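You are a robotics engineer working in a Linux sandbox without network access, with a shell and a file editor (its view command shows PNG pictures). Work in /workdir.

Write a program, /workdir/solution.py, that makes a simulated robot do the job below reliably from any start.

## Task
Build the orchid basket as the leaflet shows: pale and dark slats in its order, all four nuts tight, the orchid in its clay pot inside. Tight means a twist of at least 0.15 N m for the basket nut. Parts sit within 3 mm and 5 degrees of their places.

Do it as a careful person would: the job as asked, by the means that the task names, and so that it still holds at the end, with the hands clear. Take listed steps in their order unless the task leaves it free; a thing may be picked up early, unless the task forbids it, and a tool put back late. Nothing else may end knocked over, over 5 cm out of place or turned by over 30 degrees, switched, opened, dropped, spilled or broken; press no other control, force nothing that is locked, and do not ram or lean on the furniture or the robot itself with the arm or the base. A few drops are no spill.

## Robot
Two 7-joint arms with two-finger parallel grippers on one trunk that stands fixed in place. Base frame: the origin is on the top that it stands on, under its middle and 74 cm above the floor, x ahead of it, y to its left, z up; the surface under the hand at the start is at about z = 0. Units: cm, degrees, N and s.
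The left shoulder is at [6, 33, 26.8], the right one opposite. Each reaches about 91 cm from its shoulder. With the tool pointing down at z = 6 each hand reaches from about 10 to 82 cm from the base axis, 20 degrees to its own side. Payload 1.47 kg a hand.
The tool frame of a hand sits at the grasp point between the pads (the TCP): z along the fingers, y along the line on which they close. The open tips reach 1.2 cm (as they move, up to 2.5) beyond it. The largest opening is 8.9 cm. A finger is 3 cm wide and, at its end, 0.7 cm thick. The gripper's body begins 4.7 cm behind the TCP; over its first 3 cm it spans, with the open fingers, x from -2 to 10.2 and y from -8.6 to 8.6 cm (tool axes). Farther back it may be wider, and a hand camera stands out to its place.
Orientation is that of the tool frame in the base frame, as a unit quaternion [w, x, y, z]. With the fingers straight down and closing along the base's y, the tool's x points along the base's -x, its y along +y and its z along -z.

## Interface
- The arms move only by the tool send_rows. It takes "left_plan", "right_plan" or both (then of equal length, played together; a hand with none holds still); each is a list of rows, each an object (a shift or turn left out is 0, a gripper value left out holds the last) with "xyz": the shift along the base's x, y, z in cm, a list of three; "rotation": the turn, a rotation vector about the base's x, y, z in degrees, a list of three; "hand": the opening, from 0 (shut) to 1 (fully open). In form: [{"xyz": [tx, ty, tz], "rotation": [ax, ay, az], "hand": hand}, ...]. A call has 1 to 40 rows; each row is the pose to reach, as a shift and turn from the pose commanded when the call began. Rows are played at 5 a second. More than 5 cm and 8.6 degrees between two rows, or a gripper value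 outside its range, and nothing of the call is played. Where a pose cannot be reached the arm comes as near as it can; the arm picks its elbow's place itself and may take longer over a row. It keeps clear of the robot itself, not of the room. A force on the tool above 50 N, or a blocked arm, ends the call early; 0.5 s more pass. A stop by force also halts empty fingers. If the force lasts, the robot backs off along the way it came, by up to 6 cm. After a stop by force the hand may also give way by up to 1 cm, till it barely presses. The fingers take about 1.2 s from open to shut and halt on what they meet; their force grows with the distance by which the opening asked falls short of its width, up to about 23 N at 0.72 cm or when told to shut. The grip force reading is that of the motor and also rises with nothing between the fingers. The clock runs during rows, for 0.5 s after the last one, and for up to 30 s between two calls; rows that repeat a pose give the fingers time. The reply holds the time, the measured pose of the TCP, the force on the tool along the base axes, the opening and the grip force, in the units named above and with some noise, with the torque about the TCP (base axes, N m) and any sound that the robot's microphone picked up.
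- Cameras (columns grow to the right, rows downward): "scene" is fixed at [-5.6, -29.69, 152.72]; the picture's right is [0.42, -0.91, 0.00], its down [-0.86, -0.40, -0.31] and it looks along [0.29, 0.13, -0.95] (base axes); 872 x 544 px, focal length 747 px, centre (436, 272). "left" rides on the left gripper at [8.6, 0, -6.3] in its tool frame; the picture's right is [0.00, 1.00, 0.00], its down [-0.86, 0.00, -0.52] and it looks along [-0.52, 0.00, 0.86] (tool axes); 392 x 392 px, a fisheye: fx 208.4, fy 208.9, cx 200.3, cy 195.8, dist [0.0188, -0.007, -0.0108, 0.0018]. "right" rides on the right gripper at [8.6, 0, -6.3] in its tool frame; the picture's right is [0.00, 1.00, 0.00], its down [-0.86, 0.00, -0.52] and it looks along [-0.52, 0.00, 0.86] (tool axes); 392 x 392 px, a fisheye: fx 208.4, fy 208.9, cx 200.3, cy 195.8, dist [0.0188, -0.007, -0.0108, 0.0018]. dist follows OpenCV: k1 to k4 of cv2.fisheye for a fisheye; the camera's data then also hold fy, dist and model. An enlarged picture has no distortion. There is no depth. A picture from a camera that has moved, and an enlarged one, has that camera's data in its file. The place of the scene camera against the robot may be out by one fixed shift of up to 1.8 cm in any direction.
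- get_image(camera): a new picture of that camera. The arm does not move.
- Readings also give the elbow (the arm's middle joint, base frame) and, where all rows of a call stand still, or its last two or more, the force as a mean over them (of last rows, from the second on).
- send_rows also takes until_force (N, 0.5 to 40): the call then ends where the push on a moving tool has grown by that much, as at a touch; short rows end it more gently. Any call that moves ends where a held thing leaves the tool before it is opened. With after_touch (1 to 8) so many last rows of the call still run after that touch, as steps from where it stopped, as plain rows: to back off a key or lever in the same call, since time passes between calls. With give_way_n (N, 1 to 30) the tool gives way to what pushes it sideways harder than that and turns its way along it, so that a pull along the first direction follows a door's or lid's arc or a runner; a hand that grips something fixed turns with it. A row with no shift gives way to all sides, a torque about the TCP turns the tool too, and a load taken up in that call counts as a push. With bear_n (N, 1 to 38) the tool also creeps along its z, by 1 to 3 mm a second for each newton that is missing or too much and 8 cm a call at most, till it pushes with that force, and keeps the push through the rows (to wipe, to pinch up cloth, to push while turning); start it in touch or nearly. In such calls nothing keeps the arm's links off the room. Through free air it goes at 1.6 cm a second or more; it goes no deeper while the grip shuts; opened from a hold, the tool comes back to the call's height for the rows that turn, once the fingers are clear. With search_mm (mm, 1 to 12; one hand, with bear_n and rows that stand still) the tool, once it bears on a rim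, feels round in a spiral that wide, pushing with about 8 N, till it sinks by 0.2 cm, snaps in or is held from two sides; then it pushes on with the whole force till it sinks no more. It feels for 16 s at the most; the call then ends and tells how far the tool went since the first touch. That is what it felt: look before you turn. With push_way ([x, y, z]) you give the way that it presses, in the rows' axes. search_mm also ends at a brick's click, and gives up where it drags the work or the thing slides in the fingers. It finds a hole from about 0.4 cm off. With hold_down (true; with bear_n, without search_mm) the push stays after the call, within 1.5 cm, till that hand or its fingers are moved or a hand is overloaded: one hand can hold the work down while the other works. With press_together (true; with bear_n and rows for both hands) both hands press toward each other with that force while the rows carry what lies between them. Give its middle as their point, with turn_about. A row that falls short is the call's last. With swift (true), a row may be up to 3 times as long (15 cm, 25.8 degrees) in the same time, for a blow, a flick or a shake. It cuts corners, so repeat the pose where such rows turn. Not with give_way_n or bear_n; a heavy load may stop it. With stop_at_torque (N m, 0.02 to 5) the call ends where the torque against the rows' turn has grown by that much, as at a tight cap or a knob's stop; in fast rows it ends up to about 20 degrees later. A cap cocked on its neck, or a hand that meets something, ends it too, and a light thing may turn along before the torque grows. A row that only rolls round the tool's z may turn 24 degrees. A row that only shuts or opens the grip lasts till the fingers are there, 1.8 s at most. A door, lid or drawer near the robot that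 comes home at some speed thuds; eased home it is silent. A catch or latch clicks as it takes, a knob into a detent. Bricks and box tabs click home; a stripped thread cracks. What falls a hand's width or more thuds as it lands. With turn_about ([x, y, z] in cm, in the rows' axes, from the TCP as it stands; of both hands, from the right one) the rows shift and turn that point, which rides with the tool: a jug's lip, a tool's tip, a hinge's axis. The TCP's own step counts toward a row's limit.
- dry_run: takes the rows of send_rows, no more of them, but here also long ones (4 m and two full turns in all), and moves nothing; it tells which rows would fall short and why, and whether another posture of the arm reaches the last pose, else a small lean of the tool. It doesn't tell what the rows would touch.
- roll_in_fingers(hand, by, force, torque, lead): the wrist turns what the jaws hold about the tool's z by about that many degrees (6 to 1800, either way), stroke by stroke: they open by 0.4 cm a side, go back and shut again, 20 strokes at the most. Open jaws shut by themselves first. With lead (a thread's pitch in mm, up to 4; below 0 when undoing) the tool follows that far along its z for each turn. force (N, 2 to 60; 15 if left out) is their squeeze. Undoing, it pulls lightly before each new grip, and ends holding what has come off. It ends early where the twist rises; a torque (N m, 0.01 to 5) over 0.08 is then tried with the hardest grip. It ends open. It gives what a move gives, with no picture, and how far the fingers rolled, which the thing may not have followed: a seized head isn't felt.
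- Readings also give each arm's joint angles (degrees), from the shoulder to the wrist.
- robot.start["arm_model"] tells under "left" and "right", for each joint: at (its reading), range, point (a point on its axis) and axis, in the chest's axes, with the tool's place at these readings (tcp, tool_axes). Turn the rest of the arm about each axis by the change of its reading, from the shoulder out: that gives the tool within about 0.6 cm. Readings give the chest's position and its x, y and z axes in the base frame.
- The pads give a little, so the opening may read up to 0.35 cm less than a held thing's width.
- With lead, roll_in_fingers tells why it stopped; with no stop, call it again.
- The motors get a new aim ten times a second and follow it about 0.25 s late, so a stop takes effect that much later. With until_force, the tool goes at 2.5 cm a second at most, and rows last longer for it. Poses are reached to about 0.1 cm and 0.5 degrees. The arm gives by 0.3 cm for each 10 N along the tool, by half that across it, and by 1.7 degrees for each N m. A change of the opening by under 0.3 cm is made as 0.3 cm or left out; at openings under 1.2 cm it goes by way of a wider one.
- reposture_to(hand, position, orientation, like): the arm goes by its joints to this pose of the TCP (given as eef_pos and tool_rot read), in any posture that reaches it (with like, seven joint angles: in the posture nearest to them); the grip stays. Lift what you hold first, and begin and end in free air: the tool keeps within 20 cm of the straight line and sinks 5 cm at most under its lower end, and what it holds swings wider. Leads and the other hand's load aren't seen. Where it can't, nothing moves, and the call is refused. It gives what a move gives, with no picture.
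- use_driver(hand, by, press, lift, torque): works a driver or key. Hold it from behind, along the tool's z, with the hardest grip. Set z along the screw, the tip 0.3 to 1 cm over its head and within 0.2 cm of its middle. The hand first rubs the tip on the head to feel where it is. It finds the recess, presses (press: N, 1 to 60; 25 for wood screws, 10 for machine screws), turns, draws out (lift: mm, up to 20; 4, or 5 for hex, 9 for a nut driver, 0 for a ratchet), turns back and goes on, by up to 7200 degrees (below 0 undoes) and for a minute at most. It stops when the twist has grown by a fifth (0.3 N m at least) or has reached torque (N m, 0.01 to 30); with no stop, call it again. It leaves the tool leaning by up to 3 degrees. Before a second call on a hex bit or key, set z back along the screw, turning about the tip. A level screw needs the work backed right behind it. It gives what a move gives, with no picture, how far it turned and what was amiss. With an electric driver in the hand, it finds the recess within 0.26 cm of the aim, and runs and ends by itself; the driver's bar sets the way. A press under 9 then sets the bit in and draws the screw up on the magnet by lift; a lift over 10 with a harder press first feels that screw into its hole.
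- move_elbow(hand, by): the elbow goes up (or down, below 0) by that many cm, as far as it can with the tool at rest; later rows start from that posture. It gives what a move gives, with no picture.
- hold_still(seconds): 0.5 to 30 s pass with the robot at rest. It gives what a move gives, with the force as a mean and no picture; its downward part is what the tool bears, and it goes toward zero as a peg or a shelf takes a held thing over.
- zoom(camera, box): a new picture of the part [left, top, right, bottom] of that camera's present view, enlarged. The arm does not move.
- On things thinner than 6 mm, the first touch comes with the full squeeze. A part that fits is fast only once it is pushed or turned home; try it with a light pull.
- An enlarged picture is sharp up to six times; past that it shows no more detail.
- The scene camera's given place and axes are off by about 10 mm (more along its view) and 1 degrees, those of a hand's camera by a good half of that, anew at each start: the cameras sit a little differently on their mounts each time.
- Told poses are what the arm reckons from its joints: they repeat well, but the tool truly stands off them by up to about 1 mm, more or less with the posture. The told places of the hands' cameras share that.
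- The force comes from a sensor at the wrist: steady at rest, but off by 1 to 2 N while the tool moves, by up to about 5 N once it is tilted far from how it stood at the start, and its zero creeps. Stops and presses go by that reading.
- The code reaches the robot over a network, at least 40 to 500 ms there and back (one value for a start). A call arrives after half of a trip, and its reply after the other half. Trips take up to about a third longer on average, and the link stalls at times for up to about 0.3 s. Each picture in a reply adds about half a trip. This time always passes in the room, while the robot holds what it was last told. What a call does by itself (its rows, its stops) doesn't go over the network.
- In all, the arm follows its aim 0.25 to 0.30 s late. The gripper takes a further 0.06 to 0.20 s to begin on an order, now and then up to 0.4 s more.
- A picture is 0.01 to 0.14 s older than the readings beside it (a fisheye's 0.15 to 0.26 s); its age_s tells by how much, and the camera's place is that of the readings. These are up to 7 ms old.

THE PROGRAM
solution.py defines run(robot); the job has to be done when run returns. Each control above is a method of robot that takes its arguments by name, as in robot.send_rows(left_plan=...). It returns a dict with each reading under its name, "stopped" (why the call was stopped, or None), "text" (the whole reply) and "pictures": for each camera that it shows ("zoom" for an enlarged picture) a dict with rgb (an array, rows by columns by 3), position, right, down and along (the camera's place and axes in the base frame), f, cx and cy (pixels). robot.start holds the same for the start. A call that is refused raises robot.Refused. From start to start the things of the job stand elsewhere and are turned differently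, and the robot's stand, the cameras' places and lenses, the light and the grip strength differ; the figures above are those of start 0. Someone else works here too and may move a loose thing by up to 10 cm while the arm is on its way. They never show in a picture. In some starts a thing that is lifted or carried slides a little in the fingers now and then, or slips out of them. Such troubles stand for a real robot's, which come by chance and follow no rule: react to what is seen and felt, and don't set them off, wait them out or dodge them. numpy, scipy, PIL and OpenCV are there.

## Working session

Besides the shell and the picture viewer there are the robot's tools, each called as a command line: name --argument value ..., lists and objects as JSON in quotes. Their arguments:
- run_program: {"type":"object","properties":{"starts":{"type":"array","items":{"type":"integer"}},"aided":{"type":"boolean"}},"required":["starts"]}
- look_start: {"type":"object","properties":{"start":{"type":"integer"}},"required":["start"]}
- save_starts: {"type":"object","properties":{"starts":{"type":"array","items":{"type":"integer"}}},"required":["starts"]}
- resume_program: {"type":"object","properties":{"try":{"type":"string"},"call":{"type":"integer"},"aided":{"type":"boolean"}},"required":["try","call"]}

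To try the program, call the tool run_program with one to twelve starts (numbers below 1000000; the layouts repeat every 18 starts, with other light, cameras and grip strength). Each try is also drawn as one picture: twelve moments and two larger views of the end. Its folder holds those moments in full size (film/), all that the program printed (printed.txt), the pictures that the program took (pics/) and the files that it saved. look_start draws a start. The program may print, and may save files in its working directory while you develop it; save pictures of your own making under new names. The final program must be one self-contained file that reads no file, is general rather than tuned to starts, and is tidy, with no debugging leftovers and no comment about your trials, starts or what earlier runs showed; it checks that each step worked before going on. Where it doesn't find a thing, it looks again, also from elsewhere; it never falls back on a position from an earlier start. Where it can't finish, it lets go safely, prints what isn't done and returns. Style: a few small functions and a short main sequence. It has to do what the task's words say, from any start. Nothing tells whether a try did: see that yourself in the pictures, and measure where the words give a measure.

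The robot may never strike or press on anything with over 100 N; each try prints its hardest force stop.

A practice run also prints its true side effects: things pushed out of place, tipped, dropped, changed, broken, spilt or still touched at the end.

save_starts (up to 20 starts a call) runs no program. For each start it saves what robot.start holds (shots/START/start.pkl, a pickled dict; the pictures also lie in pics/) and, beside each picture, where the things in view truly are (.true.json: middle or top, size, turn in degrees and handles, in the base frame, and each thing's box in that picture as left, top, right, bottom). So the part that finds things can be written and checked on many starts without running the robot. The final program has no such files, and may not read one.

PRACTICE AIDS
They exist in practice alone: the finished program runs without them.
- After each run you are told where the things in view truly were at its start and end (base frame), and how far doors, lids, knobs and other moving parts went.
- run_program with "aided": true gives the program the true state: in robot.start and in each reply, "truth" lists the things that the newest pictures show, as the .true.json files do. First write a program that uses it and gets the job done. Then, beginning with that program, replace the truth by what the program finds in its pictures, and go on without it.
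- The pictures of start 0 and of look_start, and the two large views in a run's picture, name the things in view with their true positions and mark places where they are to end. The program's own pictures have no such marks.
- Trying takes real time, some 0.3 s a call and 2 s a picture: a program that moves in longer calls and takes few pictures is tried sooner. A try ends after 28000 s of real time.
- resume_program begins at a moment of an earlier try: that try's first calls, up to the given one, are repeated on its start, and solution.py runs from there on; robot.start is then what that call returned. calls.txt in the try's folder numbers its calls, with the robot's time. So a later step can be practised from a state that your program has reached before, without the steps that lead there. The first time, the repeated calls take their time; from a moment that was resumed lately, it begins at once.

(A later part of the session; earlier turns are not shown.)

```bash
cd /workdir && cat src/a_head* src/b_view*
```

```text
"""Builds the orchid basket: pot, seven layers of slats, four nuts, orchid.

Only the hand cameras are used. Lengths are in cm, angles in degrees, all in the base frame.
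"""
from dataclasses import dataclass, replace
from itertools import product

import cv2
import numpy as np
from scipy.optimize import least_squares
from scipy.spatial import cKDTree
from scipy.spatial.transform import Rotation

# The kit, and the leaflet's layers from the floor up.
LAYERS = ("pale", "pale", "dark", "dark", "pale", "pale", "dark")
SLAT_LENGTH, SLAT_WIDTH, SLAT_HEIGHT, SLAT_HOLE = 15.6, 2.0, 1.2, 0.39
FLOOR_HALF, FLOOR_TOP = 8.0, 1.7
ROD_OFFSET, ROD_TOP, ROD_RADIUS, ROD_FACE = 6.0, 11.4, 0.3, 0.22
CORNERS = [(a, b) for a in (-ROD_OFFSET, ROD_OFFSET) for b in (-ROD_OFFSET, ROD_OFFSET)]
STACK_TOP = FLOOR_TOP + len(LAYERS) * SLAT_HEIGHT
POT_RADIUS, POT_HEIGHT, POT_BOTTOM = 2.9, 7.5, 0.5
NUT_RADIUS, NUT_HEIGHT, NUT_HOLE, NUT_COLLAR = 1.22, 1.6, 0.32, 0.6
NUT_PITCH_MM, NUT_TWIST = 1.0, 0.22  # in N m, with a margin over the 0.15 asked for
STAND_RADIUS, STAND_TOP = 3.6, 0.5
CANE_TOP, ORCHID_TOP = 18.6, 20.0  # over the orchid's foot
FLOWERS = np.array([[3.0, 0.2, 17.7], [5.45, 0.2, 18.9], [7.65, 0.2, 18.8]])

FULL_OPENING = 8.9
TRAVEL = 25.0  # the empty hand clears everything on the table at this height
LOWEST = 8.7  # beside the seated pot the hand goes no lower than this
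STEEP = 42.0  # a hand that leans more than this comes in from above, not along its fingers
UP = np.array([0.0, 0.0, 1.0])


@dataclass
class Grasp:
    """How a kind of part is taken from above."""
    width: float
    opening: float
    height: float  # of the TCP over the part's foot
    travel: float  # of the TCP while the part is carried
    turns: int  # the part looks the same in this many turned positions
    offsets: tuple = (0.0,)
    leans: tuple = (0.0, 12.0, -12.0, 22.0, -22.0, 35.0, -35.0)
    lift: float = 1.0  # how far it goes straight up before the hand draws back along its fingers
    squeeze: float = 0.0  # the opening that is asked for to hold it


SLAT_GRASP = Grasp(SLAT_WIDTH, 3.3, 2.7, TRAVEL, 2, (0.0, 1.5, -1.5, 2.8, -2.8, 5.5, -5.5), lift=7.0)
GRASPS = {
    "pale": SLAT_GRASP,
    "dark": SLAT_GRASP,
    "nut": Grasp(2.44, 3.8, 3.0, TRAVEL, 12),
    "pot": Grasp(5.7, 7.6, 7.2, 29.5, 12),
    "orchid": Grasp(1.12, 3.5, 17.5, 32.0, 1, (-0.3,), (0.0, 12.0, -12.0), lift=7.0, squeeze=1.0),
    "pot on its side": Grasp(5.6, 7.8, 3.4, 29.5, 1, (2.7,), (-5.0, -20.0, -35.0, 40.0)),
    "nut on its side": Grasp(2.44, 3.8, 2.65, TRAVEL, 1, (0.5,), (-15.0,)),
    "nut on its head": Grasp(2.44, 3.8, 2.65, TRAVEL, 12, (0.3,), (-8.0,)),
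}

# A toppled part: what it becomes, when the hand tips it by how much, and sets it down with the TCP how high.
RIGHTING = {
    "pot on its side": ("pot", 85.0, 6.2),
    "nut on its side": ("nut", 79.0, 2.6),
    "nut on its head": ("nut on its side", 72.0, 2.6),
}


class Failed(Exception):
    """A step can't be finished."""


# ---------------------------------------------------------------- geometry

def wrap(angle, period=360.0):
    return (angle + period / 2) % period - period / 2


def heading(yaw):
    turn = np.radians(yaw)
    return np.stack([np.cos(turn), np.sin(turn), 0 * turn], -1)


def bearing(vector):
    return np.degrees(np.arctan2(vector[1], vector[0]))


def gap(a, b):
    """Distance on the table between two places."""
    return np.linalg.norm(np.asarray(a)[..., :2] - np.asarray(b)[..., :2], axis=-1)


def at_height(place, z):
    return np.array([place[0], place[1], z], float)


def ramp(value, low, high):
    return np.clip((value - low) / (high - low), 0, 1)


def grid(middle, half_x, half_y, step, z, yaw=0.0):
    """Level grid of points round a place; its rows follow the heading."""
    along = np.arange(-round(half_x / step), round(half_x / step) + 1)[:, None, None] * step
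    across = np.arange(-round(half_y / step), round(half_y / step) + 1)[None, :, None] * step
    return at_height(middle, z) + along * heading(yaw) + across * heading(yaw + 90)


def circle(middle, radius, z):
    return at_height(middle, z) + radius * heading(np.arange(0.0, 360, 20))


def pointing_down(yaw, lean=0.0):
    """Tool axes with the camera toward yaw; a lean swings the fingertips toward the camera's side."""
    return Rotation.from_euler("ZXY", [yaw, 180, lean], degrees=True)


@dataclass
class Pose:
    """Of a hand: in the base frame or, as a hold, in the frame of the part that it holds."""
    place: np.ndarray
    yaw: float
    lean: float = 0.0

    @property
    def way(self):
        return heading(self.yaw) * np.sin(np.radians(self.lean)) - UP * np.cos(np.radians(self.lean))

    @property
    def turn(self):
        return pointing_down(self.yaw, self.lean)

    def at(self, z):
        return replace(self, place=at_height(self.place, z))

    def drawn_to(self, z):
        """Moved to height z along the way that it comes in by."""
        way = self.way if abs(self.lean) < STEEP else UP
        return replace(self, place=self.place + way * (z - self.place[2]) / way[2])


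@dataclass(eq=False)
class Thing:
    """A part, or a place for one; place is the middle of its foot. The top of a part on its side points toward yaw."""
    kind: str
    place: np.ndarray
    yaw: float = 0.0
    score: float = 1.0

    @property
    def part(self):
        return self.kind.split()[0]

    def point(self, along, across, z):
        return at_height(self.place, z) + along * heading(self.yaw) + across * heading(self.yaw + 90)

    def local(self, points):
        shift = np.asarray(points)[..., :2] - self.place[:2]
        return shift @ heading(self.yaw)[:2], shift @ heading(self.yaw + 90)[:2]

    def box(self, half, top):
        return np.array([self.point(a, b, z) for a in (-half, half) for b in (-half, half) for z in (0, top)])

    def locate(self, part):
        """A part whose place is given in this thing's frame."""
        return replace(part, place=self.point(*part.place), yaw=self.yaw + part.yaw)

    def turned(self):
        """The same part in each of the turned positions that look alike."""
        turns = GRASPS[self.kind].turns
        return [replace(self, yaw=self.yaw + 360 * k / turns) for k in range(turns)]

    def hand(self, hold):
        """The pose of a hand that has this hold on the part."""
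        return Pose(self.point(*hold.place[:2], self.place[2] + hold.place[2]), self.yaw + hold.yaw, hold.lean)


def round_body(thing):
    """The convex pieces of a pot or a nut, standing or on its side, as points on their rims."""
    pieces, middle, lying = {
        "pot": ([[(2.15, 0.0), (POT_RADIUS, POT_HEIGHT)]], POT_HEIGHT / 2, 85.0),
        "nut": ([[(0.8, 0.0), (0.8, NUT_COLLAR)], [(NUT_RADIUS, NUT_COLLAR), (NUT_RADIUS, NUT_HEIGHT)]], 1.1, 90.0),
    }[thing.part]
    rims = np.array([np.concatenate([circle((0, 0), radius, z - middle) for radius, z in piece]) for piece in pieces])
    rims = rims @ Rotation.from_euler("ZY", [thing.yaw, lying * thing.kind.endswith("side")], degrees=True).as_matrix().T
    return rims + thing.place - rims[..., 2].min() * UP


def carried(hand, hold, points):
    """Where points of a held part are; they are given in the part's own frame."""
    return hand.place + (points - hold.place) @ (hand.turn * hold.turn.inv()).as_matrix().T

# ---------------------------------------------------------------- cameras

class View:
    """A picture with its camera; mount corrects the camera's told place and axes."""

    def __init__(self, picture, mount):
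        told = Rotation.from_matrix(np.array([picture[k] for k in ("right", "down", "along")]).T)
        self.picture = picture
        self.rgb = picture["rgb"].astype(np.float32)
        self.axes = (told * Rotation.from_rotvec(mount[3:], degrees=True)).as_matrix()
        self.eye = picture["position"] + told.apply(mount[:3])
        self.focal = np.array([picture["f"], picture.get("fy", picture["f"])])
        self.centre = np.array([picture["cx"], picture["cy"]])
        self.dist = picture.get("dist")

    def pixel(self, points):
        local = (np.asarray(points) - self.eye) @ self.axes
        side, depth = local[..., :2], local[..., 2:]
        if self.dist is None:
            return side / np.maximum(depth, 1e-3) * self.focal + self.centre
        radius = np.linalg.norm(side, axis=-1, keepdims=True) + 1e-9
        angle = np.minimum(np.arctan2(radius, depth), 1.4)
        bent = angle * np.polyval([*self.dist[::-1], 1.0], angle ** 2)
        return side / radius * bent * self.focal + self.centre

    def sample(self, points, image=None):
        """The picture, or a map made from it, at a 2-D array of points in the room."""
        where = np.clip(self.pixel(points), -9, 9999).astype(np.float32)
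        return cv2.remap(self.rgb if image is None else image, where[..., 0], where[..., 1], cv2.INTER_LINEAR)

    def shadow(self, points, z):
        """Where points appear when they are taken to lie at height z."""
        rays = np.asarray(points) - self.eye
        return self.eye + rays * (z - self.eye[2]) / np.minimum(rays[..., 2:], -1.0)


def colour_classes(rgb):
    """Soft maps of the materials, from colours relative to the green table's."""
    log = np.log(cv2.GaussianBlur(rgb, (0, 0), 0.7) + 8)
    red, blue, light = log[..., 0] - log[..., 1], log[..., 2] - log[..., 1], log[..., 1]
    green = (red < -0.07) & (blue < -0.03) & (blue > -0.35) & (light > 3.8)
    if green.sum() < 500:
        raise Failed("the table is not in view")
    red, blue, light = (channel - np.median(channel[green]) for channel in (red, blue, light))
    warm = ramp(red, 0.12, 0.24)
    return {
        "table": ramp(red, 0.16, 0.08) * ramp(abs(blue), 0.25, 0.12) * ramp(light, -1.1, -0.7),
        "wood": ramp(red, 0.22, 0.32),
        "pale": warm * ramp(blue, -0.02, -0.1) * ramp(light, -0.15, 0.05) * ramp(red, 0.52, 0.42),
        "dark": warm * ramp(blue, -0.14, -0.06) * ramp(light, 0.1, -0.05),
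        "clay": ramp(red, 0.56, 0.68) * ramp(blue, 0.1, 0.0),
        "brass": ramp(red, 0.06, 0.14) * np.maximum(ramp(blue, -0.25, -0.45), ramp(light, 0.35, 0.5)),
        "steel": ramp(red, 0.3, 0.24) * ramp(blue, 0.04, 0.12) * ramp(light, -0.4, -0.1),
        "black": ramp(light, -0.35, -0.6) * ramp(red, 0.33, 0.23) * ramp(blue, 0.02, 0.1),
        "flower": ramp(red, 0.28, 0.42) * ramp(blue, 0.18, 0.3),
        "cane": ramp(blue, -0.2, -0.35) * ramp(red, 0.3, 0.2) * ramp(light, -0.1, 0.6),
        "paper": ramp(red, 0.1, 0.16) * ramp(red, 0.34, 0.26) * ramp(blue, -0.12, -0.04) * ramp(light, -0.1, 0.05),
    }
```

```bash
cd /workdir && cat src/c_find*
```

```text
# ---------------------------------------------------------------- finding things

def fit_silhouette(view, shade, guesses):
    """The guess at a pot or a nut that, moved a little, best covers a map of its colour; its score is the overlap."""
    size = np.ptp(round_body(guesses[0])[..., 2])
    step, best = size / 40, replace(guesses[0], score=0.0)
    points = grid(best.place, 80 * step, 80 * step, step, size / 2)
    seen = view.sample(points, shade.astype(np.float32))
    for guess in guesses:
        shape = np.zeros((111, 111), np.float32)
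        rims = view.shadow(round_body(guess), size / 2)
        middle = rims.mean((0, 1))
        for piece in rims:
            cv2.fillConvexPoly(shape, cv2.convexHull(np.round((piece - middle)[:, 1::-1] / step + 55).astype(np.int32)), 1)
        common = cv2.matchTemplate(seen, shape, cv2.TM_CCORR)
        nearby = cv2.matchTemplate(seen, cv2.dilate(shape, np.ones((15, 15))), cv2.TM_CCORR)
        overlap = common / (shape.sum() + nearby - common)
        if overlap.max() > best.score:
            cell = np.unravel_index(overlap.argmax(), overlap.shape)
            best = replace(guess, place=guess.place + at_height(points[55:, 55:][cell] - middle, 0), score=overlap.max())
    return best


def fit_lying(view, shade, thing, standing):
    """How a pot or a nut lies on its side or, if that is allowed for and fits better, where it stands."""
    guesses = [replace(thing, kind=f"{thing.part} on its side", yaw=yaw) for yaw in np.arange(0.0, 360, 10)]
    for _ in range(3):
        thing = fit_silhouette(view, shade, guesses + [replace(guesses[0], kind=thing.part)] * standing)
        guesses = [replace(guess, place=thing.place) for guess in guesses]
    return thing


def turn_to_flowers(view, orchid):
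    """The orchid, turned the way its flowers point; its score is how well they show."""
    turned = [replace(orchid, yaw=yaw) for yaw in np.arange(0.0, 360, 1)]
    spikes = np.array([[turn.point(*flower) for flower in FLOWERS] for turn in turned]) + orchid.place[2] * UP
    blur = 0.5 * view.focal[0] / np.linalg.norm(spikes[0, 0] - view.eye)
    match = view.sample(spikes, cv2.GaussianBlur(colour_classes(view.rgb)["flower"], (0, 0), blur)).mean(1)
    return replace(turned[match.argmax()], score=match.max())


class Plan:
    """Material maps of one hand picture, seen from straight above."""

    STEP = 0.25

    def __init__(self, view, reach=32.0):
        self.view = view
        self.reach = reach
        self.middle = view.eye + 8 * heading(bearing(view.axes[:, 2]))
        rows, columns = np.indices(view.rgb.shape[:2])
        seen = np.hypot(columns - view.centre[0], rows - view.centre[1]) < 1.0 * view.focal[0]
        seen &= rows < view.centre[1] + 0.14 * view.focal[1]
        self.classes = {name: (image * seen).astype(np.float32) for name, image in colour_classes(view.rgb).items()}
        self.classes["seen"] = seen.astype(np.float32)
        self.hidden = []

    def points(self, z):
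        return grid(self.middle, self.reach, self.reach, self.STEP, z)

    def map(self, name, z):
        image = self.view.sample(self.points(z), self.classes[name])
        for corners in self.hidden:
            cells = (self.view.shadow(corners, z)[:, 1::-1] - self.middle[1::-1] + self.reach) / self.STEP
            cv2.fillConvexPoly(image, cv2.convexHull(np.round(cells).astype(np.int32)), 0)
        return image

    def mean(self, image, along, across, yaw=0.0):
        """Mean of a map over a turned rectangle, given by its two ranges, round each cell."""
        offsets = grid((0, 0), 10, 10, self.STEP, 0)
        u, v = Thing("", np.zeros(2), yaw).local(offsets)
        weight = np.ones(u.shape)
        for value, (low, high) in ((u, along), (v, across)):
            weight *= ramp(np.minimum(value - low, high - value), -self.STEP / 2, self.STEP / 2)
        return cv2.filter2D(image, -1, (weight / weight.sum()).astype(np.float32), borderType=cv2.BORDER_CONSTANT)

    def ring(self, image, inner, outer):
        radius = gap(grid((0, 0), outer, outer, self.STEP, 0), (0, 0))
        weight = ((radius >= inner) & (radius <= outer)).astype(np.float32)
        return cv2.filter2D(image, -1, weight / weight.sum(), borderType=cv2.BORDER_CONSTANT)

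    def peaks(self, kind, score, least, apart, yaws=None):
        points, found = self.points(0), []
        score = np.where(points[..., 0] > 5, score, 0)
        while score.max() > least:
            cell = np.unravel_index(score.argmax(), score.shape)
            found.append(Thing(kind, points[cell], 0.0 if yaws is None else yaws[cell], score[cell]))
            along, across = found[-1].local(points)
            score[(abs(along) < apart[0]) & (abs(across) < apart[1])] = 0
        return found

    def best_turn(self, kind, score_at, yaws, least, apart):
        scores = np.array([score_at(yaw) for yaw in yaws])
        return self.peaks(kind, scores.max(0), least, apart, yaws[scores.argmax(0)])

    def slats(self, kind):
        own, table = self.map(kind, 0.9), self.map("table", 0.9)

        def score_at(yaw):
            halves = [self.mean(own, along, (-0.7, 0.7), yaw) for along in ((-7.5, 0), (0, 7.5))]
            flanks = [self.mean(table, (-7.5, 7.5), across, yaw) for across in ((-2.3, -1.5), (1.5, 2.3))]
            ends = [self.mean(own, along, (-0.7, 0.7), yaw) for along in ((-9.5, -8), (8, 9.5))]
            return np.minimum(*halves) * (0.4 + 0.3 * sum(flanks)) * (1 - 0.3 * sum(ends))

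        return self.best_turn(kind, score_at, np.arange(0.0, 180, 4), 0.62, (9, 1.8))

    def nuts(self):
        score = self.ring(self.map("brass", 1.4), 0.4, 1.0) * self.ring(self.map("table", 1.4), 1.9, 2.6)
        return self.peaks("nut", score, 0.5, (2, 2))

    def pots(self):
        clay = self.map("clay", 3.0)
        blobs = self.peaks("pot", self.ring(clay, 0, 2.6) * (1 - self.ring(clay, 5.0, 6.5)), 0.6, (6, 6))[:2]
        pots = [fit_lying(self.view, self.classes["clay"], blob, True) for blob in blobs]
        return [pot for pot in pots if pot.score > 0.7][:1]

    def floors(self):
        wood, table = self.map("wood", FLOOR_TOP), self.map("table", FLOOR_TOP)

        def score_at(yaw):
            sides = [self.mean(table, (8.2, 9.8), (-6, 6), yaw + turn) for turn in (0, 90, 180, 270)]
            return self.mean(wood, (-7, 7), (-7, 7), yaw) ** 3 * sum(sides) / 4

        return self.best_turn("basket", score_at, np.arange(0.0, 90, 5), 0.45, (16, 16))[:1]

    def orchids(self):
        stand = self.ring(self.map("black", STAND_TOP), 2.4, 3.4) * self.ring(self.map("table", STAND_TOP), 3.9, 4.9)
        stands = self.peaks("orchid", stand, 0.12, (7, 7))
        orchids = [turn_to_flowers(self.view, replace(stand, place=stand.place + STAND_TOP * UP)) for stand in stands]
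        return [orchid for orchid in orchids if orchid.score > 0.1][:1]

    def leaflet_edge(self):
        score = self.mean(self.map("paper", 0), (0.3, 1.3), (-3, 3)) * self.mean(self.map("table", 0), (-1.3, -0.3), (-3, 3))
        return [thing.place for thing in self.peaks("leaflet", score, 0.7, (5, 3)) if thing.place[0] > 30]

    def table_span(self):
        """The values of y at which the table's top is seen."""
        return self.points(0)[0, (self.map("table", 0) > 0.9).sum(0) * self.STEP > 15, 1]

    def covers(self, thing):
        """Whether a thing would have shown well in this picture."""
        corners = thing.box(4.0, 0)[None]
        return gap(thing.place, self.middle) < 0.5 * self.view.eye[2] and self.view.sample(corners, self.classes["seen"]).all()
```

```bash
cd /workdir && cat src/d_fit*
```

```text
# ---------------------------------------------------------------- measuring things

def find_edges(view, points, outward, reach):
    """The first clear change of colour along each outward direction, and how strong it is."""
    steps = np.linspace(-reach, reach, 41)
    profiles = view.sample(points[:, None] + outward[:, None] * steps[:, None])
    slope = np.linalg.norm(np.gradient(cv2.GaussianBlur(profiles, (9, 1), 1.6), axis=1), axis=2)
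    inner = slope[:, 1:-1]
    peak = (inner >= slope[:, :-2]) & (inner > slope[:, 2:]) & (inner > 0.6 * inner.max(1, keepdims=True))
    rows, at = np.arange(len(points)), peak.argmax(1) + 1
    before, top, after = (slope[rows, at + k] for k in (-1, 0, 1))
    nudge = np.clip(0.5 * (before - after) / (before - 2 * top + after - 1e-6), -0.5, 0.5)
    shift = steps[at] + nudge * (steps[1] - steps[0])
    return points + outward * shift[:, None], top * peak.any(1)


def fit_outline(view, outline, start, spread, reaches):
    """Fits outline(values) -> (points, outward directions) to the picture's edges.

    Returns the values and the share of the outline that lies on an edge.
    """
    values = start = np.array(start, float)
    for reach in reaches:
        points, outward = outline(values)
        edges, strength = find_edges(view, points, outward, reach)
        seen = view.pixel(edges)
        normal = (view.pixel(edges + 0.01 * np.cross(UP, outward)) - seen)[:, ::-1] * [1, -1]
        normal /= ((view.pixel(edges + outward * 0.01) - seen) * normal).sum(1, keepdims=True) / 0.01
        weight = np.minimum(strength / (np.median(strength) + 1e-6), 1)

        def misses(trial):
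            return ((view.pixel(outline(trial)[0]) - seen) * normal).sum(1)

        values = least_squares(lambda trial: np.r_[misses(trial) * weight / (0.12 * reach), (trial - start) / spread],
                               values, loss="cauchy", x_scale=spread).x
    return values, np.mean((abs(misses(values)) < 0.07) & (weight > 0.3))


def fit_circle(view, middle, radius, reaches, hole=False):
    """The middle of a level circle, and the share of it that was seen."""
    spokes = heading(np.arange(0.0, 360, 12))

    def outline(values):
        return at_height(values, middle[2]) + values[2] * spokes, -spokes if hole else spokes

    values, share = fit_outline(view, outline, [*middle[:2], radius], [1, 1, 0.02], reaches)
    return at_height(values, middle[2]), share


def find_hole(view, near, radius, search):
    """The middle of a dark hole in a lighter level face, or None."""
    step = 0.05
    points = grid(near, search + 1, search + 1, step, near[2])
    light = cv2.GaussianBlur(view.sample(points)[..., 0], (0, 0), 0.25 * radius / step)
    round_it = np.round(heading(np.arange(0.0, 360, 45))[:, :2] * (radius + 0.28) / step).astype(int)
    face = np.min([np.roll(light, shift, (0, 1)) for shift in round_it], axis=0)
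    depth = (face - cv2.GaussianBlur(light, (0, 0), 0.3 * radius / step)) / (face + 20) * (gap(points, near) < search)
    if depth.max() < 0.12:
        return None
    middle, share = fit_circle(view, points[np.unravel_index(depth.argmax(), depth.shape)], radius, (0.25, 0.2), True)
    return middle if share > 0.35 else None


def slat_holes(view, slat):
    return [find_hole(view, slat.point(along, 0, SLAT_HEIGHT), SLAT_HOLE, 0.8) for along in (-ROD_OFFSET, ROD_OFFSET)]


def find_cane(view, orchid):
    """The orchid's exact place from the light top of its cane, or None."""
    step = 0.05
    points = grid(orchid.place, 2.5, 2.5, step, orchid.place[2] + CANE_TOP)
    shade = view.sample(points, colour_classes(view.rgb)["cane"])
    spot = cv2.GaussianBlur(shade, (0, 0), 0.2 / step) - cv2.GaussianBlur(shade, (0, 0), 0.6 / step)
    note("   cane", spot.max(), points[np.unravel_index(spot.argmax(), spot.shape)])
    if spot.max() < 0.1:
        return None
    return replace(orchid, place=points[np.unravel_index(spot.argmax(), spot.shape)] - CANE_TOP * UP)


def measure_nut(view, nut):
    """The hole tells the place, and the height at which the rim is centred on it tells which way up the nut is."""
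    hole = find_hole(view, nut.place + NUT_HEIGHT * UP, NUT_HOLE, 0.9)
    for kind, z in () if hole is None else (("nut", NUT_HEIGHT), ("nut on its head", NUT_HEIGHT - NUT_COLLAR)):
        middle, share = fit_circle(view, at_height(hole, z), NUT_RADIUS, (0.25, 0.2))
        note("   nut", kind, gap(middle, hole), share)
        if share > 0.4 and gap(middle, hole) < 0.14:
            return replace(nut, kind=kind, place=at_height(hole, 0))
    lying = fit_lying(view, 1 - colour_classes(view.rgb)["table"], nut, False)
    note("   nut lying", lying)
    return lying if lying.score > 0.7 else None


def measure_pot(view, pot):
    rough = fit_lying(view, colour_classes(view.rgb)["clay"], pot, True)
    note("   pot", rough)
    if rough.kind in RIGHTING:
        return rough if rough.score > 0.7 else None
    middle, share = fit_circle(view, rough.place + POT_HEIGHT * UP, POT_RADIUS, (0.5, 0.3, 0.2))
    note("   measure", middle, share)
    return replace(pot, kind="pot", place=middle - POT_HEIGHT * UP) if share > 0.45 else None


def measure(view, thing):
    """How and exactly where a part lies, from a close picture; None if it isn't there."""
    if thing.kind in LAYERS:
        holes = slat_holes(view, thing)
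        if any(hole is None for hole in holes) or abs(gap(*holes) - 2 * ROD_OFFSET) > 0.3:
            return None
        return replace(thing, place=at_height(sum(holes) / 2, 0), yaw=bearing(holes[1] - holes[0]))
    if thing.kind == "orchid":
        orchid = find_cane(view, thing)
        orchid = orchid and turn_to_flowers(view, orchid)
        return orchid if orchid and orchid.score > 0.1 else None
    return measure_nut(view, thing) if thing.part == "nut" else measure_pot(view, thing)


def find_rods(view, basket, capped, search):
    """The basket's place roughly, from the nearest pattern of bare metal tips and of nuts on the capped rods."""
    step, classes, blobs = 0.1, colour_classes(view.rgb), []
    for name, z, size in (("steel", ROD_TOP - 0.5, 0.2), ("brass", STACK_TOP + NUT_HEIGHT - 0.2, 0.6)):
        metal = view.sample(grid(basket.place, search + 10, search + 10, step, z), classes[name])
        blobs.append(np.clip(cv2.GaussianBlur(metal, (0, 0), size / step) - cv2.GaussianBlur(metal, (0, 0), 3 * size / step), 0, 0.6))
    places, best = grid(basket.place, search, search, step, 0), replace(basket, score=-1)
    away = 0.005 * gap(places, basket.place)
    for turn in np.arange(-25.0, 25.1, 1):
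        frame = Thing("", np.zeros(2), basket.yaw + turn)
        score = -0.002 * abs(turn) - away
        for corner in CORNERS:
            i, j = np.round((frame.point(*corner, 0)[:2] + 10) / step).astype(int)
            score += blobs[corner in capped][i:i + len(places), j:j + len(places)] / len(CORNERS)
        if score.max() > best.score:
            best = Thing("basket", places[np.unravel_index(score.argmax(), score.shape)], frame.yaw, score.max())
    return best


def rod_outline(view, rod, capped):
    """Points on the outline of a rod's tip, or of the nut on it, and the direction from which each is sought."""
    if capped:
        spokes = heading(np.arange(0.0, 360, 18))
        return at_height(rod, STACK_TOP + NUT_HEIGHT) + NUT_RADIUS * spokes, spokes
    face = heading(bearing(rod - view.eye) + np.arange(0.0, 360, 30))
    sides = heading(bearing(rod - view.eye) + np.repeat([-90.0, 90.0], 4))
    flank = np.tile(np.linspace(STACK_TOP + 0.1, ROD_TOP - 0.7, 4), 2)[:, None] * UP
    return rod + np.r_[ROD_FACE * face + ROD_TOP * UP, ROD_RADIUS * sides + flank], np.r_[face, -sides]


def fit_rods(view, basket, corners, capped):
    """The basket's place from the outlines of these rods' tips; its score is the share that was seen."""

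    def outline(values):
        frame = Thing("basket", values[:2], values[2])
        parts = [rod_outline(view, frame.point(*corner, 0), corner in capped) for corner in corners]
        return [np.concatenate(column) for column in zip(*parts)]

    values, share = fit_outline(view, outline, [*basket.place[:2], basket.yaw], [1, 1, 2], (0.3, 0.2, 0.15))
    return Thing("basket", at_height(values, 0), values[2], share)


def along_grain(view, basket):
    """The bare floor, turned so that its heading follows the grain of its wood."""
    shade = np.log(view.sample(grid(basket.place, 7, 7, 0.1, FLOOR_TOP, basket.yaw)).sum(2) + 20)
    shade = cv2.GaussianBlur(shade, (0, 0), 2)
    along, across = (np.abs(np.median(np.diff(shade, axis=axis), axis=1 - axis)).mean() for axis in (0, 1))
    note("grain", along * 1000, across * 1000, basket.yaw)
    return replace(basket, yaw=basket.yaw + (90 if along > across else 0))


def top_edges(kind):
    """Points on the edges of a slat's or a nut's top, in its own frame, and the outward direction at each."""
    along, across, spokes = heading(0.0), heading(90.0), heading(np.arange(0.0, 360, 24))
    if kind == "nut":
        return np.r_[NUT_RADIUS * spokes, NUT_HOLE * spokes] + NUT_HEIGHT * UP, np.r_[spokes, -spokes]
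    side, end = np.linspace(-7.5, 7.5, 21)[:, None] * along, np.linspace(-0.7, 0.7, 5)[:, None] * across
    parts = [(sign * ROD_OFFSET * along + SLAT_HOLE * spokes, -spokes) for sign in (1, -1)]
    parts += [(side + sign * SLAT_WIDTH / 2 * across, [sign * across] * len(side)) for sign in (1, -1)]
    parts += [(end + sign * SLAT_LENGTH / 2 * along, [sign * along] * len(end)) for sign in (1, -1)]
    points, outward = (np.concatenate(column) for column in zip(*parts))
    return points + SLAT_HEIGHT * UP, outward


def find_hold(view, hand, hold, kind):
    """Roughly how a part sits in the fingers, where it may have slid or tipped."""
    points, outward = top_edges(kind)
    log = cv2.GaussianBlur(np.log(view.rgb + 20), (0, 0), 0.8)
    slopes = np.dstack([np.linalg.norm(np.gradient(log, axis=axis), axis=2) for axis in (0, 1)])
    slopes /= slopes + 0.05
    slides = np.array(list(product(np.arange(-2.5, 2.51, 0.1), [0], np.arange(-0.8, 0.81, 0.1))))
    trials = []
    for tip in np.arange(-15.0, 15.1, 1):
        seen = view.sample(carried(hand, replace(hold, lean=hold.lean + tip), points - slides[:, None]), slopes)
        match = (seen * abs(outward[:, :2])).sum(2).mean(1) - 0.03 * abs(slides[:, 2]) - 0.002 * abs(tip)
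        trials.append((match.max(), tip, match.argmax()))
    _, tip, slide = max(trials)
    return Pose(hold.place + slides[slide], hold.yaw, hold.lean + tip)


def fit_hold(view, hand, hold, kind, turns):
    """Exactly how a part sits in the fingers, and the share of its outline that was seen.

    turns tells by how many degrees the yaw and the lean of the given hold may be out.
    """
    points, outward = top_edges(kind)
    inside = (abs(view.pixel(carried(hand, hold, points)) / len(view.rgb) - 0.5) < 0.46).all(1)
    points, outward = points[inside], outward[inside]

    def outline(values):
        on, beside = carried(hand, Pose(values[:3], *values[3:]), np.array([points, points + outward]))
        return on, beside - on

    values, share = fit_outline(view, outline, [*hold.place, hold.yaw, hold.lean], [0.3, 0.3, 0.3, *turns], (0.2, 0.15, 0.15))
    return Pose(values[:3], *values[3:]), share


def fit_mount(views):
    """How a hand camera really sits, from the slats' holes as seen from several poses."""
    marks, sightings = [], []
    for number, view in enumerate(views):
        plan = Plan(view, 22.0)
        for slat in plan.slats("pale") + plan.slats("dark"):
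            for hole in slat_holes(view, slat):
                if hole is None or gap(hole, view.eye) > 1.3 * view.eye[2]:
                    continue
                known = [k for k, mark in enumerate(marks) if gap(mark, hole) < 2.0]
                marks += [] if known else [hole]
                sightings.append((number, known[0] if known else len(marks) - 1, *view.pixel(hole)))
    if len(sightings) - len(marks) < 10:
        return None
    sightings = np.array(sightings)
    numbers, which = sightings[:, :2].T.astype(int)

    def misses(values):
        places = np.c_[values[6:].reshape(-1, 2), np.full(len(marks), SLAT_HEIGHT)]
        pixels = np.array([View(view.picture, values[:6]).pixel(places) for view in views])
        return np.r_[(pixels[numbers, which] - sightings[:, 2:]).ravel() / 0.4, values[:6]]

    start = np.r_[np.zeros(6), np.array(marks)[:, :2].ravel()]
    fit = least_squares(misses, least_squares(misses, start, loss="soft_l1").x, loss="cauchy")
    note("mount", fit.x[:6], len(sightings), len(marks), np.median(abs(fit.fun)) * 0.4)
    return fit.x[:6] if np.median(abs(fit.fun)) < 1.2 else None
```

```bash
cd /workdir && cat src/e_arm* src/f_table*
```

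```text
# ---------------------------------------------------------------- arms

def finger_reach(opening):
    """How far the fingertips stand out beyond the TCP."""
    return np.sqrt(30.25 - (opening / 2 - 0.9) ** 2) - 3


def clearance(pose, opening, obstacles):
    """The least distance from the hand, and the way it comes in by, to any of these points."""
    tip, half = finger_reach(opening), opening / 2
    back, front, side, end = np.array([
        (-1.5, 1.5, half + 0.75, tip), (-1.5, 1.5, half + 1.35, tip - 1.4), (-1.5, 1.5, half + 2.0, tip - 3.3),
        (-1.5, 1.5, half + 3.4, tip - 4.6), (-0.9, 0.9, 5.7 + 0.34 * opening, tip - 6.0),
        (-3.0, 3.0, 5.3, -4.5), (-3.9, 3.9, 5.3, -8.0), (-5.8, 11.0, 2.5, -8.5), (7.0, 11.0, 2.5, -6.0),
    ]).T[..., None]
    x, y, z = ((obstacles[gap(obstacles, pose.place) < 26] - pose.place) @ pose.turn.as_matrix()).T
    return np.max([back - x, x - front, abs(y) - side, z - end], axis=0).min(initial=9.0)


class Arm:
    def __init__(self, robot, side, readings):
        self.robot, self.side, self.readings = robot, side, readings
        self.model = {name: np.array(value) for name, value in robot.start["arm_model"][side].items()}
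        self.outward = 1 if side == "left" else -1
        self.shoulder = self.model["point"][0] + robot.start["chest position"]
        self.mount = np.zeros(6)
        self.wall = self.shoulder[1] + 14 if side == "left" else np.inf  # the y that the arm stays short of

    def read(self, name):
        return np.array(self.readings[f"{self.side}_{name}"])

    def call(self, control, **arguments):
        reply = getattr(self.robot, control)(**arguments)
        self.readings.update(reply)
        return reply

    @property
    def turn(self):
        return Rotation.from_quat(np.roll(self.read("tool_rot"), -1))

    @property
    def pose(self):
        yaw = bearing(self.turn.apply([0, 1, 0])) + 90
        return Pose(self.read("eef_pos"), yaw, (pointing_down(yaw).inv() * self.turn).as_rotvec(degrees=True)[1])

    @property
    def width(self):
        return float(self.read("grip_width"))

    def holds(self, kind):
        return abs(self.width - GRASPS[kind].width) < 0.4 and self.read("grasp_force") > 1.5

    def twist(self, pose):
        """How far the wrist is turned from having the camera on the far side of the hand."""
        return wrap(pose.yaw - bearing(pose.place - self.shoulder))

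    def strain(self, pose):
        """How awkward a pose is for the arm; infinite where it is out of reach or too near the wall."""
        flange, twist = pose.place - 24.7 * pose.way - self.shoulder, abs(self.twist(pose))
        offset = np.cross(pose.way, np.cross(at_height(flange, 0), pose.way))
        wrist = flange - 7.6 * offset / np.linalg.norm(offset)
        stretch, radius = np.linalg.norm(wrist), gap(pose.place, self.shoulder)
        folded = ramp(stretch, 15.3, 10.0)  # this close in, the elbow swings out sideways
        if folded >= 1 or stretch > 63.5 or twist > 145 or min(np.hypot(*flange[:2]), radius) < 13 + twist / 30:
            return np.inf
        if self.shoulder[1] + (35 if folded else wrist[1] + 8) > self.wall:
            return np.inf
        return abs(radius - 40) / 20 + (twist / 110) ** 2 + 10 * folded

    def links(self, angles):
        """The joints' points and axes, the TCP and the tool's axes at these joint angles."""
        changes = Rotation.from_rotvec(self.model["axis"] * (angles - self.model["at"])[:, None], degrees=True).as_matrix()
        turn, shift, points, axes = np.eye(3), self.shoulder - self.model["point"][0], [], []
        for point, axis, change in zip(self.model["point"], self.model["axis"], changes):
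            points.append(turn @ point + shift)
            axes.append(turn @ axis)
            turn = turn @ change
            shift = points[-1] - turn @ point
        return points, axes, turn @ self.model["tcp"] + shift, turn @ self.model["tool_axes"].T

    def posture(self, pose):
        """Joint angles for a pose, with the elbow as high as the wall allows."""
        goal = pose.turn.as_matrix()

        def misses(angles):
            points, axes, tcp, tool = self.links(angles)
            elbow = points[3][1] + max(8 * axes[3][1], 0) + 5
            return np.r_[tcp - pose.place, 30 * (tool - goal).ravel(), 0.003 * angles[2], 0.3 * max(elbow - self.wall, 0)]

        azimuth = bearing(pose.place - self.shoulder)
        plain = [-0.7 * self.outward * azimuth, -15, 0, 130, 0, 70, self.outward * self.twist(pose)]
        return least_squares(misses, plain, xtol=1e-4).x

    def is_at(self, pose, within):
        return np.linalg.norm(self.pose.place - pose.place) < within and (self.turn * pose.turn.inv()).magnitude() < 0.1 * within

    def reposture(self, pose):
        try:
            reply = self.call("reposture_to", hand=self.side, position=pose.place.tolist(),
                              orientation=np.roll(pose.turn.as_quat(), 1).tolist(), like=self.posture(pose).tolist())
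        except self.robot.Refused as e:
            note("REFUSED", self.side, pose.place, pose.yaw, pose.lean, str(e)[:200])
            return False
        return not reply["stopped"]

    def swing(self, goal):
        """A move above everything, round the shoulder, in legs that end in chosen postures. True on arrival."""
        self.rise(min(goal.place[2], TRAVEL))
        if self.is_at(goal, 0.5):
            return True
        start, end = (np.array([gap(pose.place, self.shoulder), bearing(pose.place - self.shoulder),
                                pose.place[2], self.twist(pose), pose.lean]) for pose in (self.pose, goal))
        wrist = self.outward * self.read("joint angles")[6]
        start[3] = wrist + wrap(start[3] - wrist)
        shares = np.linspace(0, 1, int(max(abs(end - start)[:2] / (20, 50))) + 2)
        astray = abs(self.posture(self.pose) - self.read("joint angles"))[2] > 10
        for radius, azimuth, z, twist, lean in start + (end - start) * shares[0 if astray else 1:, None]:
            if not self.reposture(Pose(at_height(self.shoulder + radius * heading(azimuth), z), azimuth + twist, lean)):
                return False
        return self.is_at(goal, 0.5)

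    def play(self, rows, **options):
        """Plays rows with this hand. False if something stopped them."""
        return not self.call("send_rows", **{f"{self.side}_plan": rows}, **options)["stopped"]

    def move(self, goal, step=4.0, rest=0, **options):
        """A straight move, with rows at rest after it. False if something stopped it."""
        here, turn = self.pose.place, (goal.turn * self.turn.inv()).as_rotvec(degrees=True)
        count = min(int(max(np.linalg.norm(goal.place - here) / step, np.linalg.norm(turn) / 7)) + 1, 40 - rest)
        rows = [{"xyz": ((goal.place - here) * share).tolist(), "rotation": (turn * share).tolist()}
                for share in np.minimum(np.arange(1, count + rest + 1) / count, 1)]
        return self.play(rows, **options)

    def rise(self, z):
        """Draws the hand back along its fingers to height z."""
        for _ in range(3):
            if self.pose.place[2] < z - 1:
                self.move(self.pose.drawn_to(z), 3.0)

    def feel(self, goal, rest=0, step=0.5, force=4.0):
        """A slow straight move that ends at a touch. True on arrival."""
        return self.move(goal, step, rest, until_force=force) and self.is_at(goal, 0.5)

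    def settle(self, goal):
        """A short move that is corrected until the readings agree."""
        for _ in range(4):
            if not self.move(goal, 1.0, rest=2):
                return False
            if gap(self.pose.place, goal.place) < 0.06 and abs(wrap(self.pose.yaw - goal.yaw)) < 0.35:
                break
        return self.is_at(goal, 0.3)

    def grip(self, opening):
        if abs(opening - self.width) > 0.2:
            self.play([{"hand": opening / FULL_OPENING}])

    def roll(self, angle):
        """Screws what is between the fingers on or off. Returns the angle rolled and why it stopped, if it did."""
        reply = self.call("roll_in_fingers", hand=self.side, by=angle, lead=float(np.sign(angle)) * NUT_PITCH_MM, torque=NUT_TWIST)
        return reply["fingers rolled"], reply["stopped"]

    def look(self):
        return View(self.call("get_image", camera=self.side)["pictures"][self.side], self.mount)

    def zoom(self, view, points):
        """An enlarged picture of points that lie in a view just taken."""
        pixels = view.pixel(points).reshape(-1, 2)
        half = np.clip(np.ptp(pixels, axis=0).max() / 2, 30, 150)
        middle = np.clip((pixels.max(0) + pixels.min(0)) / 2, half, len(view.rgb) - half)
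        box = [*(middle - half).tolist(), *(middle + half).tolist()]
        return View(self.call("zoom", camera=self.side, box=box)["pictures"]["zoom"], self.mount)


# ---------------------------------------------------------------- what lies where

def slat_places(layer):
    """Where the two slats of a layer go, in the basket's frame."""
    yaw, foot = 90 * (layer % 2), FLOOR_TOP + layer * SLAT_HEIGHT
    return [Thing(LAYERS[layer], ROD_OFFSET * heading(yaw + side) + foot * UP, yaw, 0.0) for side in (-90, 90)]


def surface(thing):
    """Points on the top of a part, with some room round the tall ones."""
    if thing.kind in LAYERS:
        return grid(thing.place, SLAT_LENGTH / 2, SLAT_WIDTH / 2, 0.98, thing.place[2] + SLAT_HEIGHT, thing.yaw).reshape(-1, 3)
    if thing.kind == "nut":
        return circle(thing.place, NUT_RADIUS + 0.1, NUT_HEIGHT)
    if thing.kind == "pot":
        return circle(thing.place, POT_RADIUS + 0.5, POT_HEIGHT + 0.5)
    plant = grid(thing.point(1.5, 0, 0), 9, 3, 1.5, STAND_TOP + ORCHID_TOP + 0.5, thing.yaw)
    return np.r_[plant.reshape(-1, 3), circle(thing.place, STAND_RADIUS, 6.0)]


class Table:
    """What has been seen on the table so far."""

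    def __init__(self, arms):
        self.arms = arms
        self.things, self.leaflet, self.missed = [], [], []
        self.basket, self.laid, self.capped = None, [], []
        self.sides = [min(arm.shoulder[1] for arm in arms) - 9, max(arm.shoulder[1] for arm in arms) + 14]

    def of_kind(self, kind):
        return [thing for thing in self.things if thing.kind == kind]

    def follow_basket(self, plan):
        """Finds the bare floor by its outline, and the growing basket by its rods."""
        for found in [find_rods(plan.view, self.basket, self.capped, 11.0)] if self.laid else plan.floors():
            if self.basket is None:
                self.basket = found
            elif found.score > 0.25 and plan.covers(found) and gap(found.place, self.basket.place) > 1.0:
                note("   basket follows", found.place, found.yaw, found.score)
                self.basket = replace(found, yaw=self.basket.yaw + wrap(found.yaw - self.basket.yaw, 90))

    def take_in(self, view):
        """Brings the map up to date with a picture taken with an empty hand."""
        plan = Plan(view)
        span = [*plan.table_span(), *self.sides]
        self.sides = [min(span), max(span)]
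        self.arms[0].wall = self.sides[1] - 1
        self.leaflet += [edge for edge in plan.leaflet_edge() if all(gap(edge, known) > 2 for known in self.leaflet)]
        self.follow_basket(plan)
        if self.basket is not None:
            plan.hidden = [self.basket.box(FLOOR_HALF + 0.5, FLOOR_TOP + (len(self.laid) + 1) // 2 * SLAT_HEIGHT)]
        found = plan.slats("pale") + plan.slats("dark") + plan.nuts() + plan.pots() + plan.orchids()
        found = [thing for thing in found if self.basket is None or max(map(abs, self.basket.local(thing.place))) > FLOOR_HALF]
        self.things = [old for old in self.things if old.kind in ("pot", "orchid") or not plan.covers(old)]
        for new in found:
            same = [old for old in self.of_kind(new.kind) if new.kind in ("pot", "orchid") or gap(old.place, new.place) < 2]
            if not same or plan.covers(new):
                self.things = [old for old in self.things if old not in same] + [new]
        return found

    def obstacles(self, without=()):
        """Points that a hand has to keep clear of."""
        parts = [surface(thing) for thing in self.things if thing not in without]
        for z in (2.0, 12.0, 22.0, 32.0):
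            parts += [circle(post, 6.5, z) for post in (*(arm.shoulder for arm in self.arms), (2 - z / 8, 0))]
            parts += [grid((40, y), 40, 0, 1.5, z)[:, 0] for y in (self.sides[0] - 3, self.sides[1] + 2)]
        for edge, back in product(self.leaflet, np.arange(0.0, 18, 1.5)):
            parts.append(grid(edge + [back, 0, 0], 0, 4.5, 1.5, 1.25 * back + 1)[0])
        if self.basket is not None and self.basket not in without:
            parts.append(grid(self.basket.place, FLOOR_HALF, FLOOR_HALF, 1.0, FLOOR_TOP, self.basket.yaw).reshape(-1, 3))
            parts += [surface(self.basket.locate(slat)) + 0.2 * UP for slat in self.laid[-4:]]
            parts += [circle(self.basket.point(*corner, 0), 1.0, ROD_TOP + 1) for corner in CORNERS]
            parts.append(circle(self.basket.place, POT_RADIUS + 0.5, FLOOR_TOP + POT_HEIGHT + 0.5))
        return np.concatenate(parts)

    def urgency(self, thing):
        """From 0 to 1: how much the finished stack would be in the way of a hand that picks this thing up."""
        stack = np.concatenate([surface(self.basket.locate(slat)) for layer in (5, 6) for slat in slat_places(layer)])
        grasp = GRASPS[thing.kind]
        return ramp(max(clearance(turned.hand(Pose(grasp.height * UP, 0.0)), grasp.opening, stack) for turned in thing.turned()), 1.0, -1.5)

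    def rest_pose(self, arm):
        """Where an arm waits: turned outward as far as the table's side allows, with its elbow out of the way."""
        aside = np.clip((arm.outward * (self.sides[arm.outward > 0] - arm.shoulder[1]) - 12) / 36, -0.1, 0.85)
        azimuth = arm.outward * np.degrees(np.arcsin(aside))
        return Pose(at_height(arm.shoulder + (20 + 19 * aside) * heading(azimuth), 34), azimuth)

    def effort(self, arm, pose, kind, obstacles):
        """How awkward it is for an arm to come down to this pose; infinite if it can't."""
        grasp = GRASPS[kind]
        other = next(other for other in self.arms if other is not arm)
        top = pose.drawn_to(grasp.travel)
        apart = min(min(gap(pose.place, body), gap(top.place, body), gap(top.place + 10 * heading(pose.yaw), body) + 4)
                    for body in (other.shoulder, self.rest_pose(other).place))
        strain = max(arm.strain(pose), arm.strain(top))
        if apart < 20 or strain == np.inf:
            return np.inf
        room = clearance(pose, grasp.opening, obstacles)
        if room < 0.1:
            return np.inf
        misses = sum(1 + 5 * (abs(wrap(pose.yaw - old.yaw)) + abs(pose.lean - old.lean) < 10)
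                     for user, old in self.missed if user is arm and gap(old.place, pose.place) < 4)
        return strain + misses + 3 * ramp(room, 1.2, 0) + 14 * ramp(apart, 26, 20)
```

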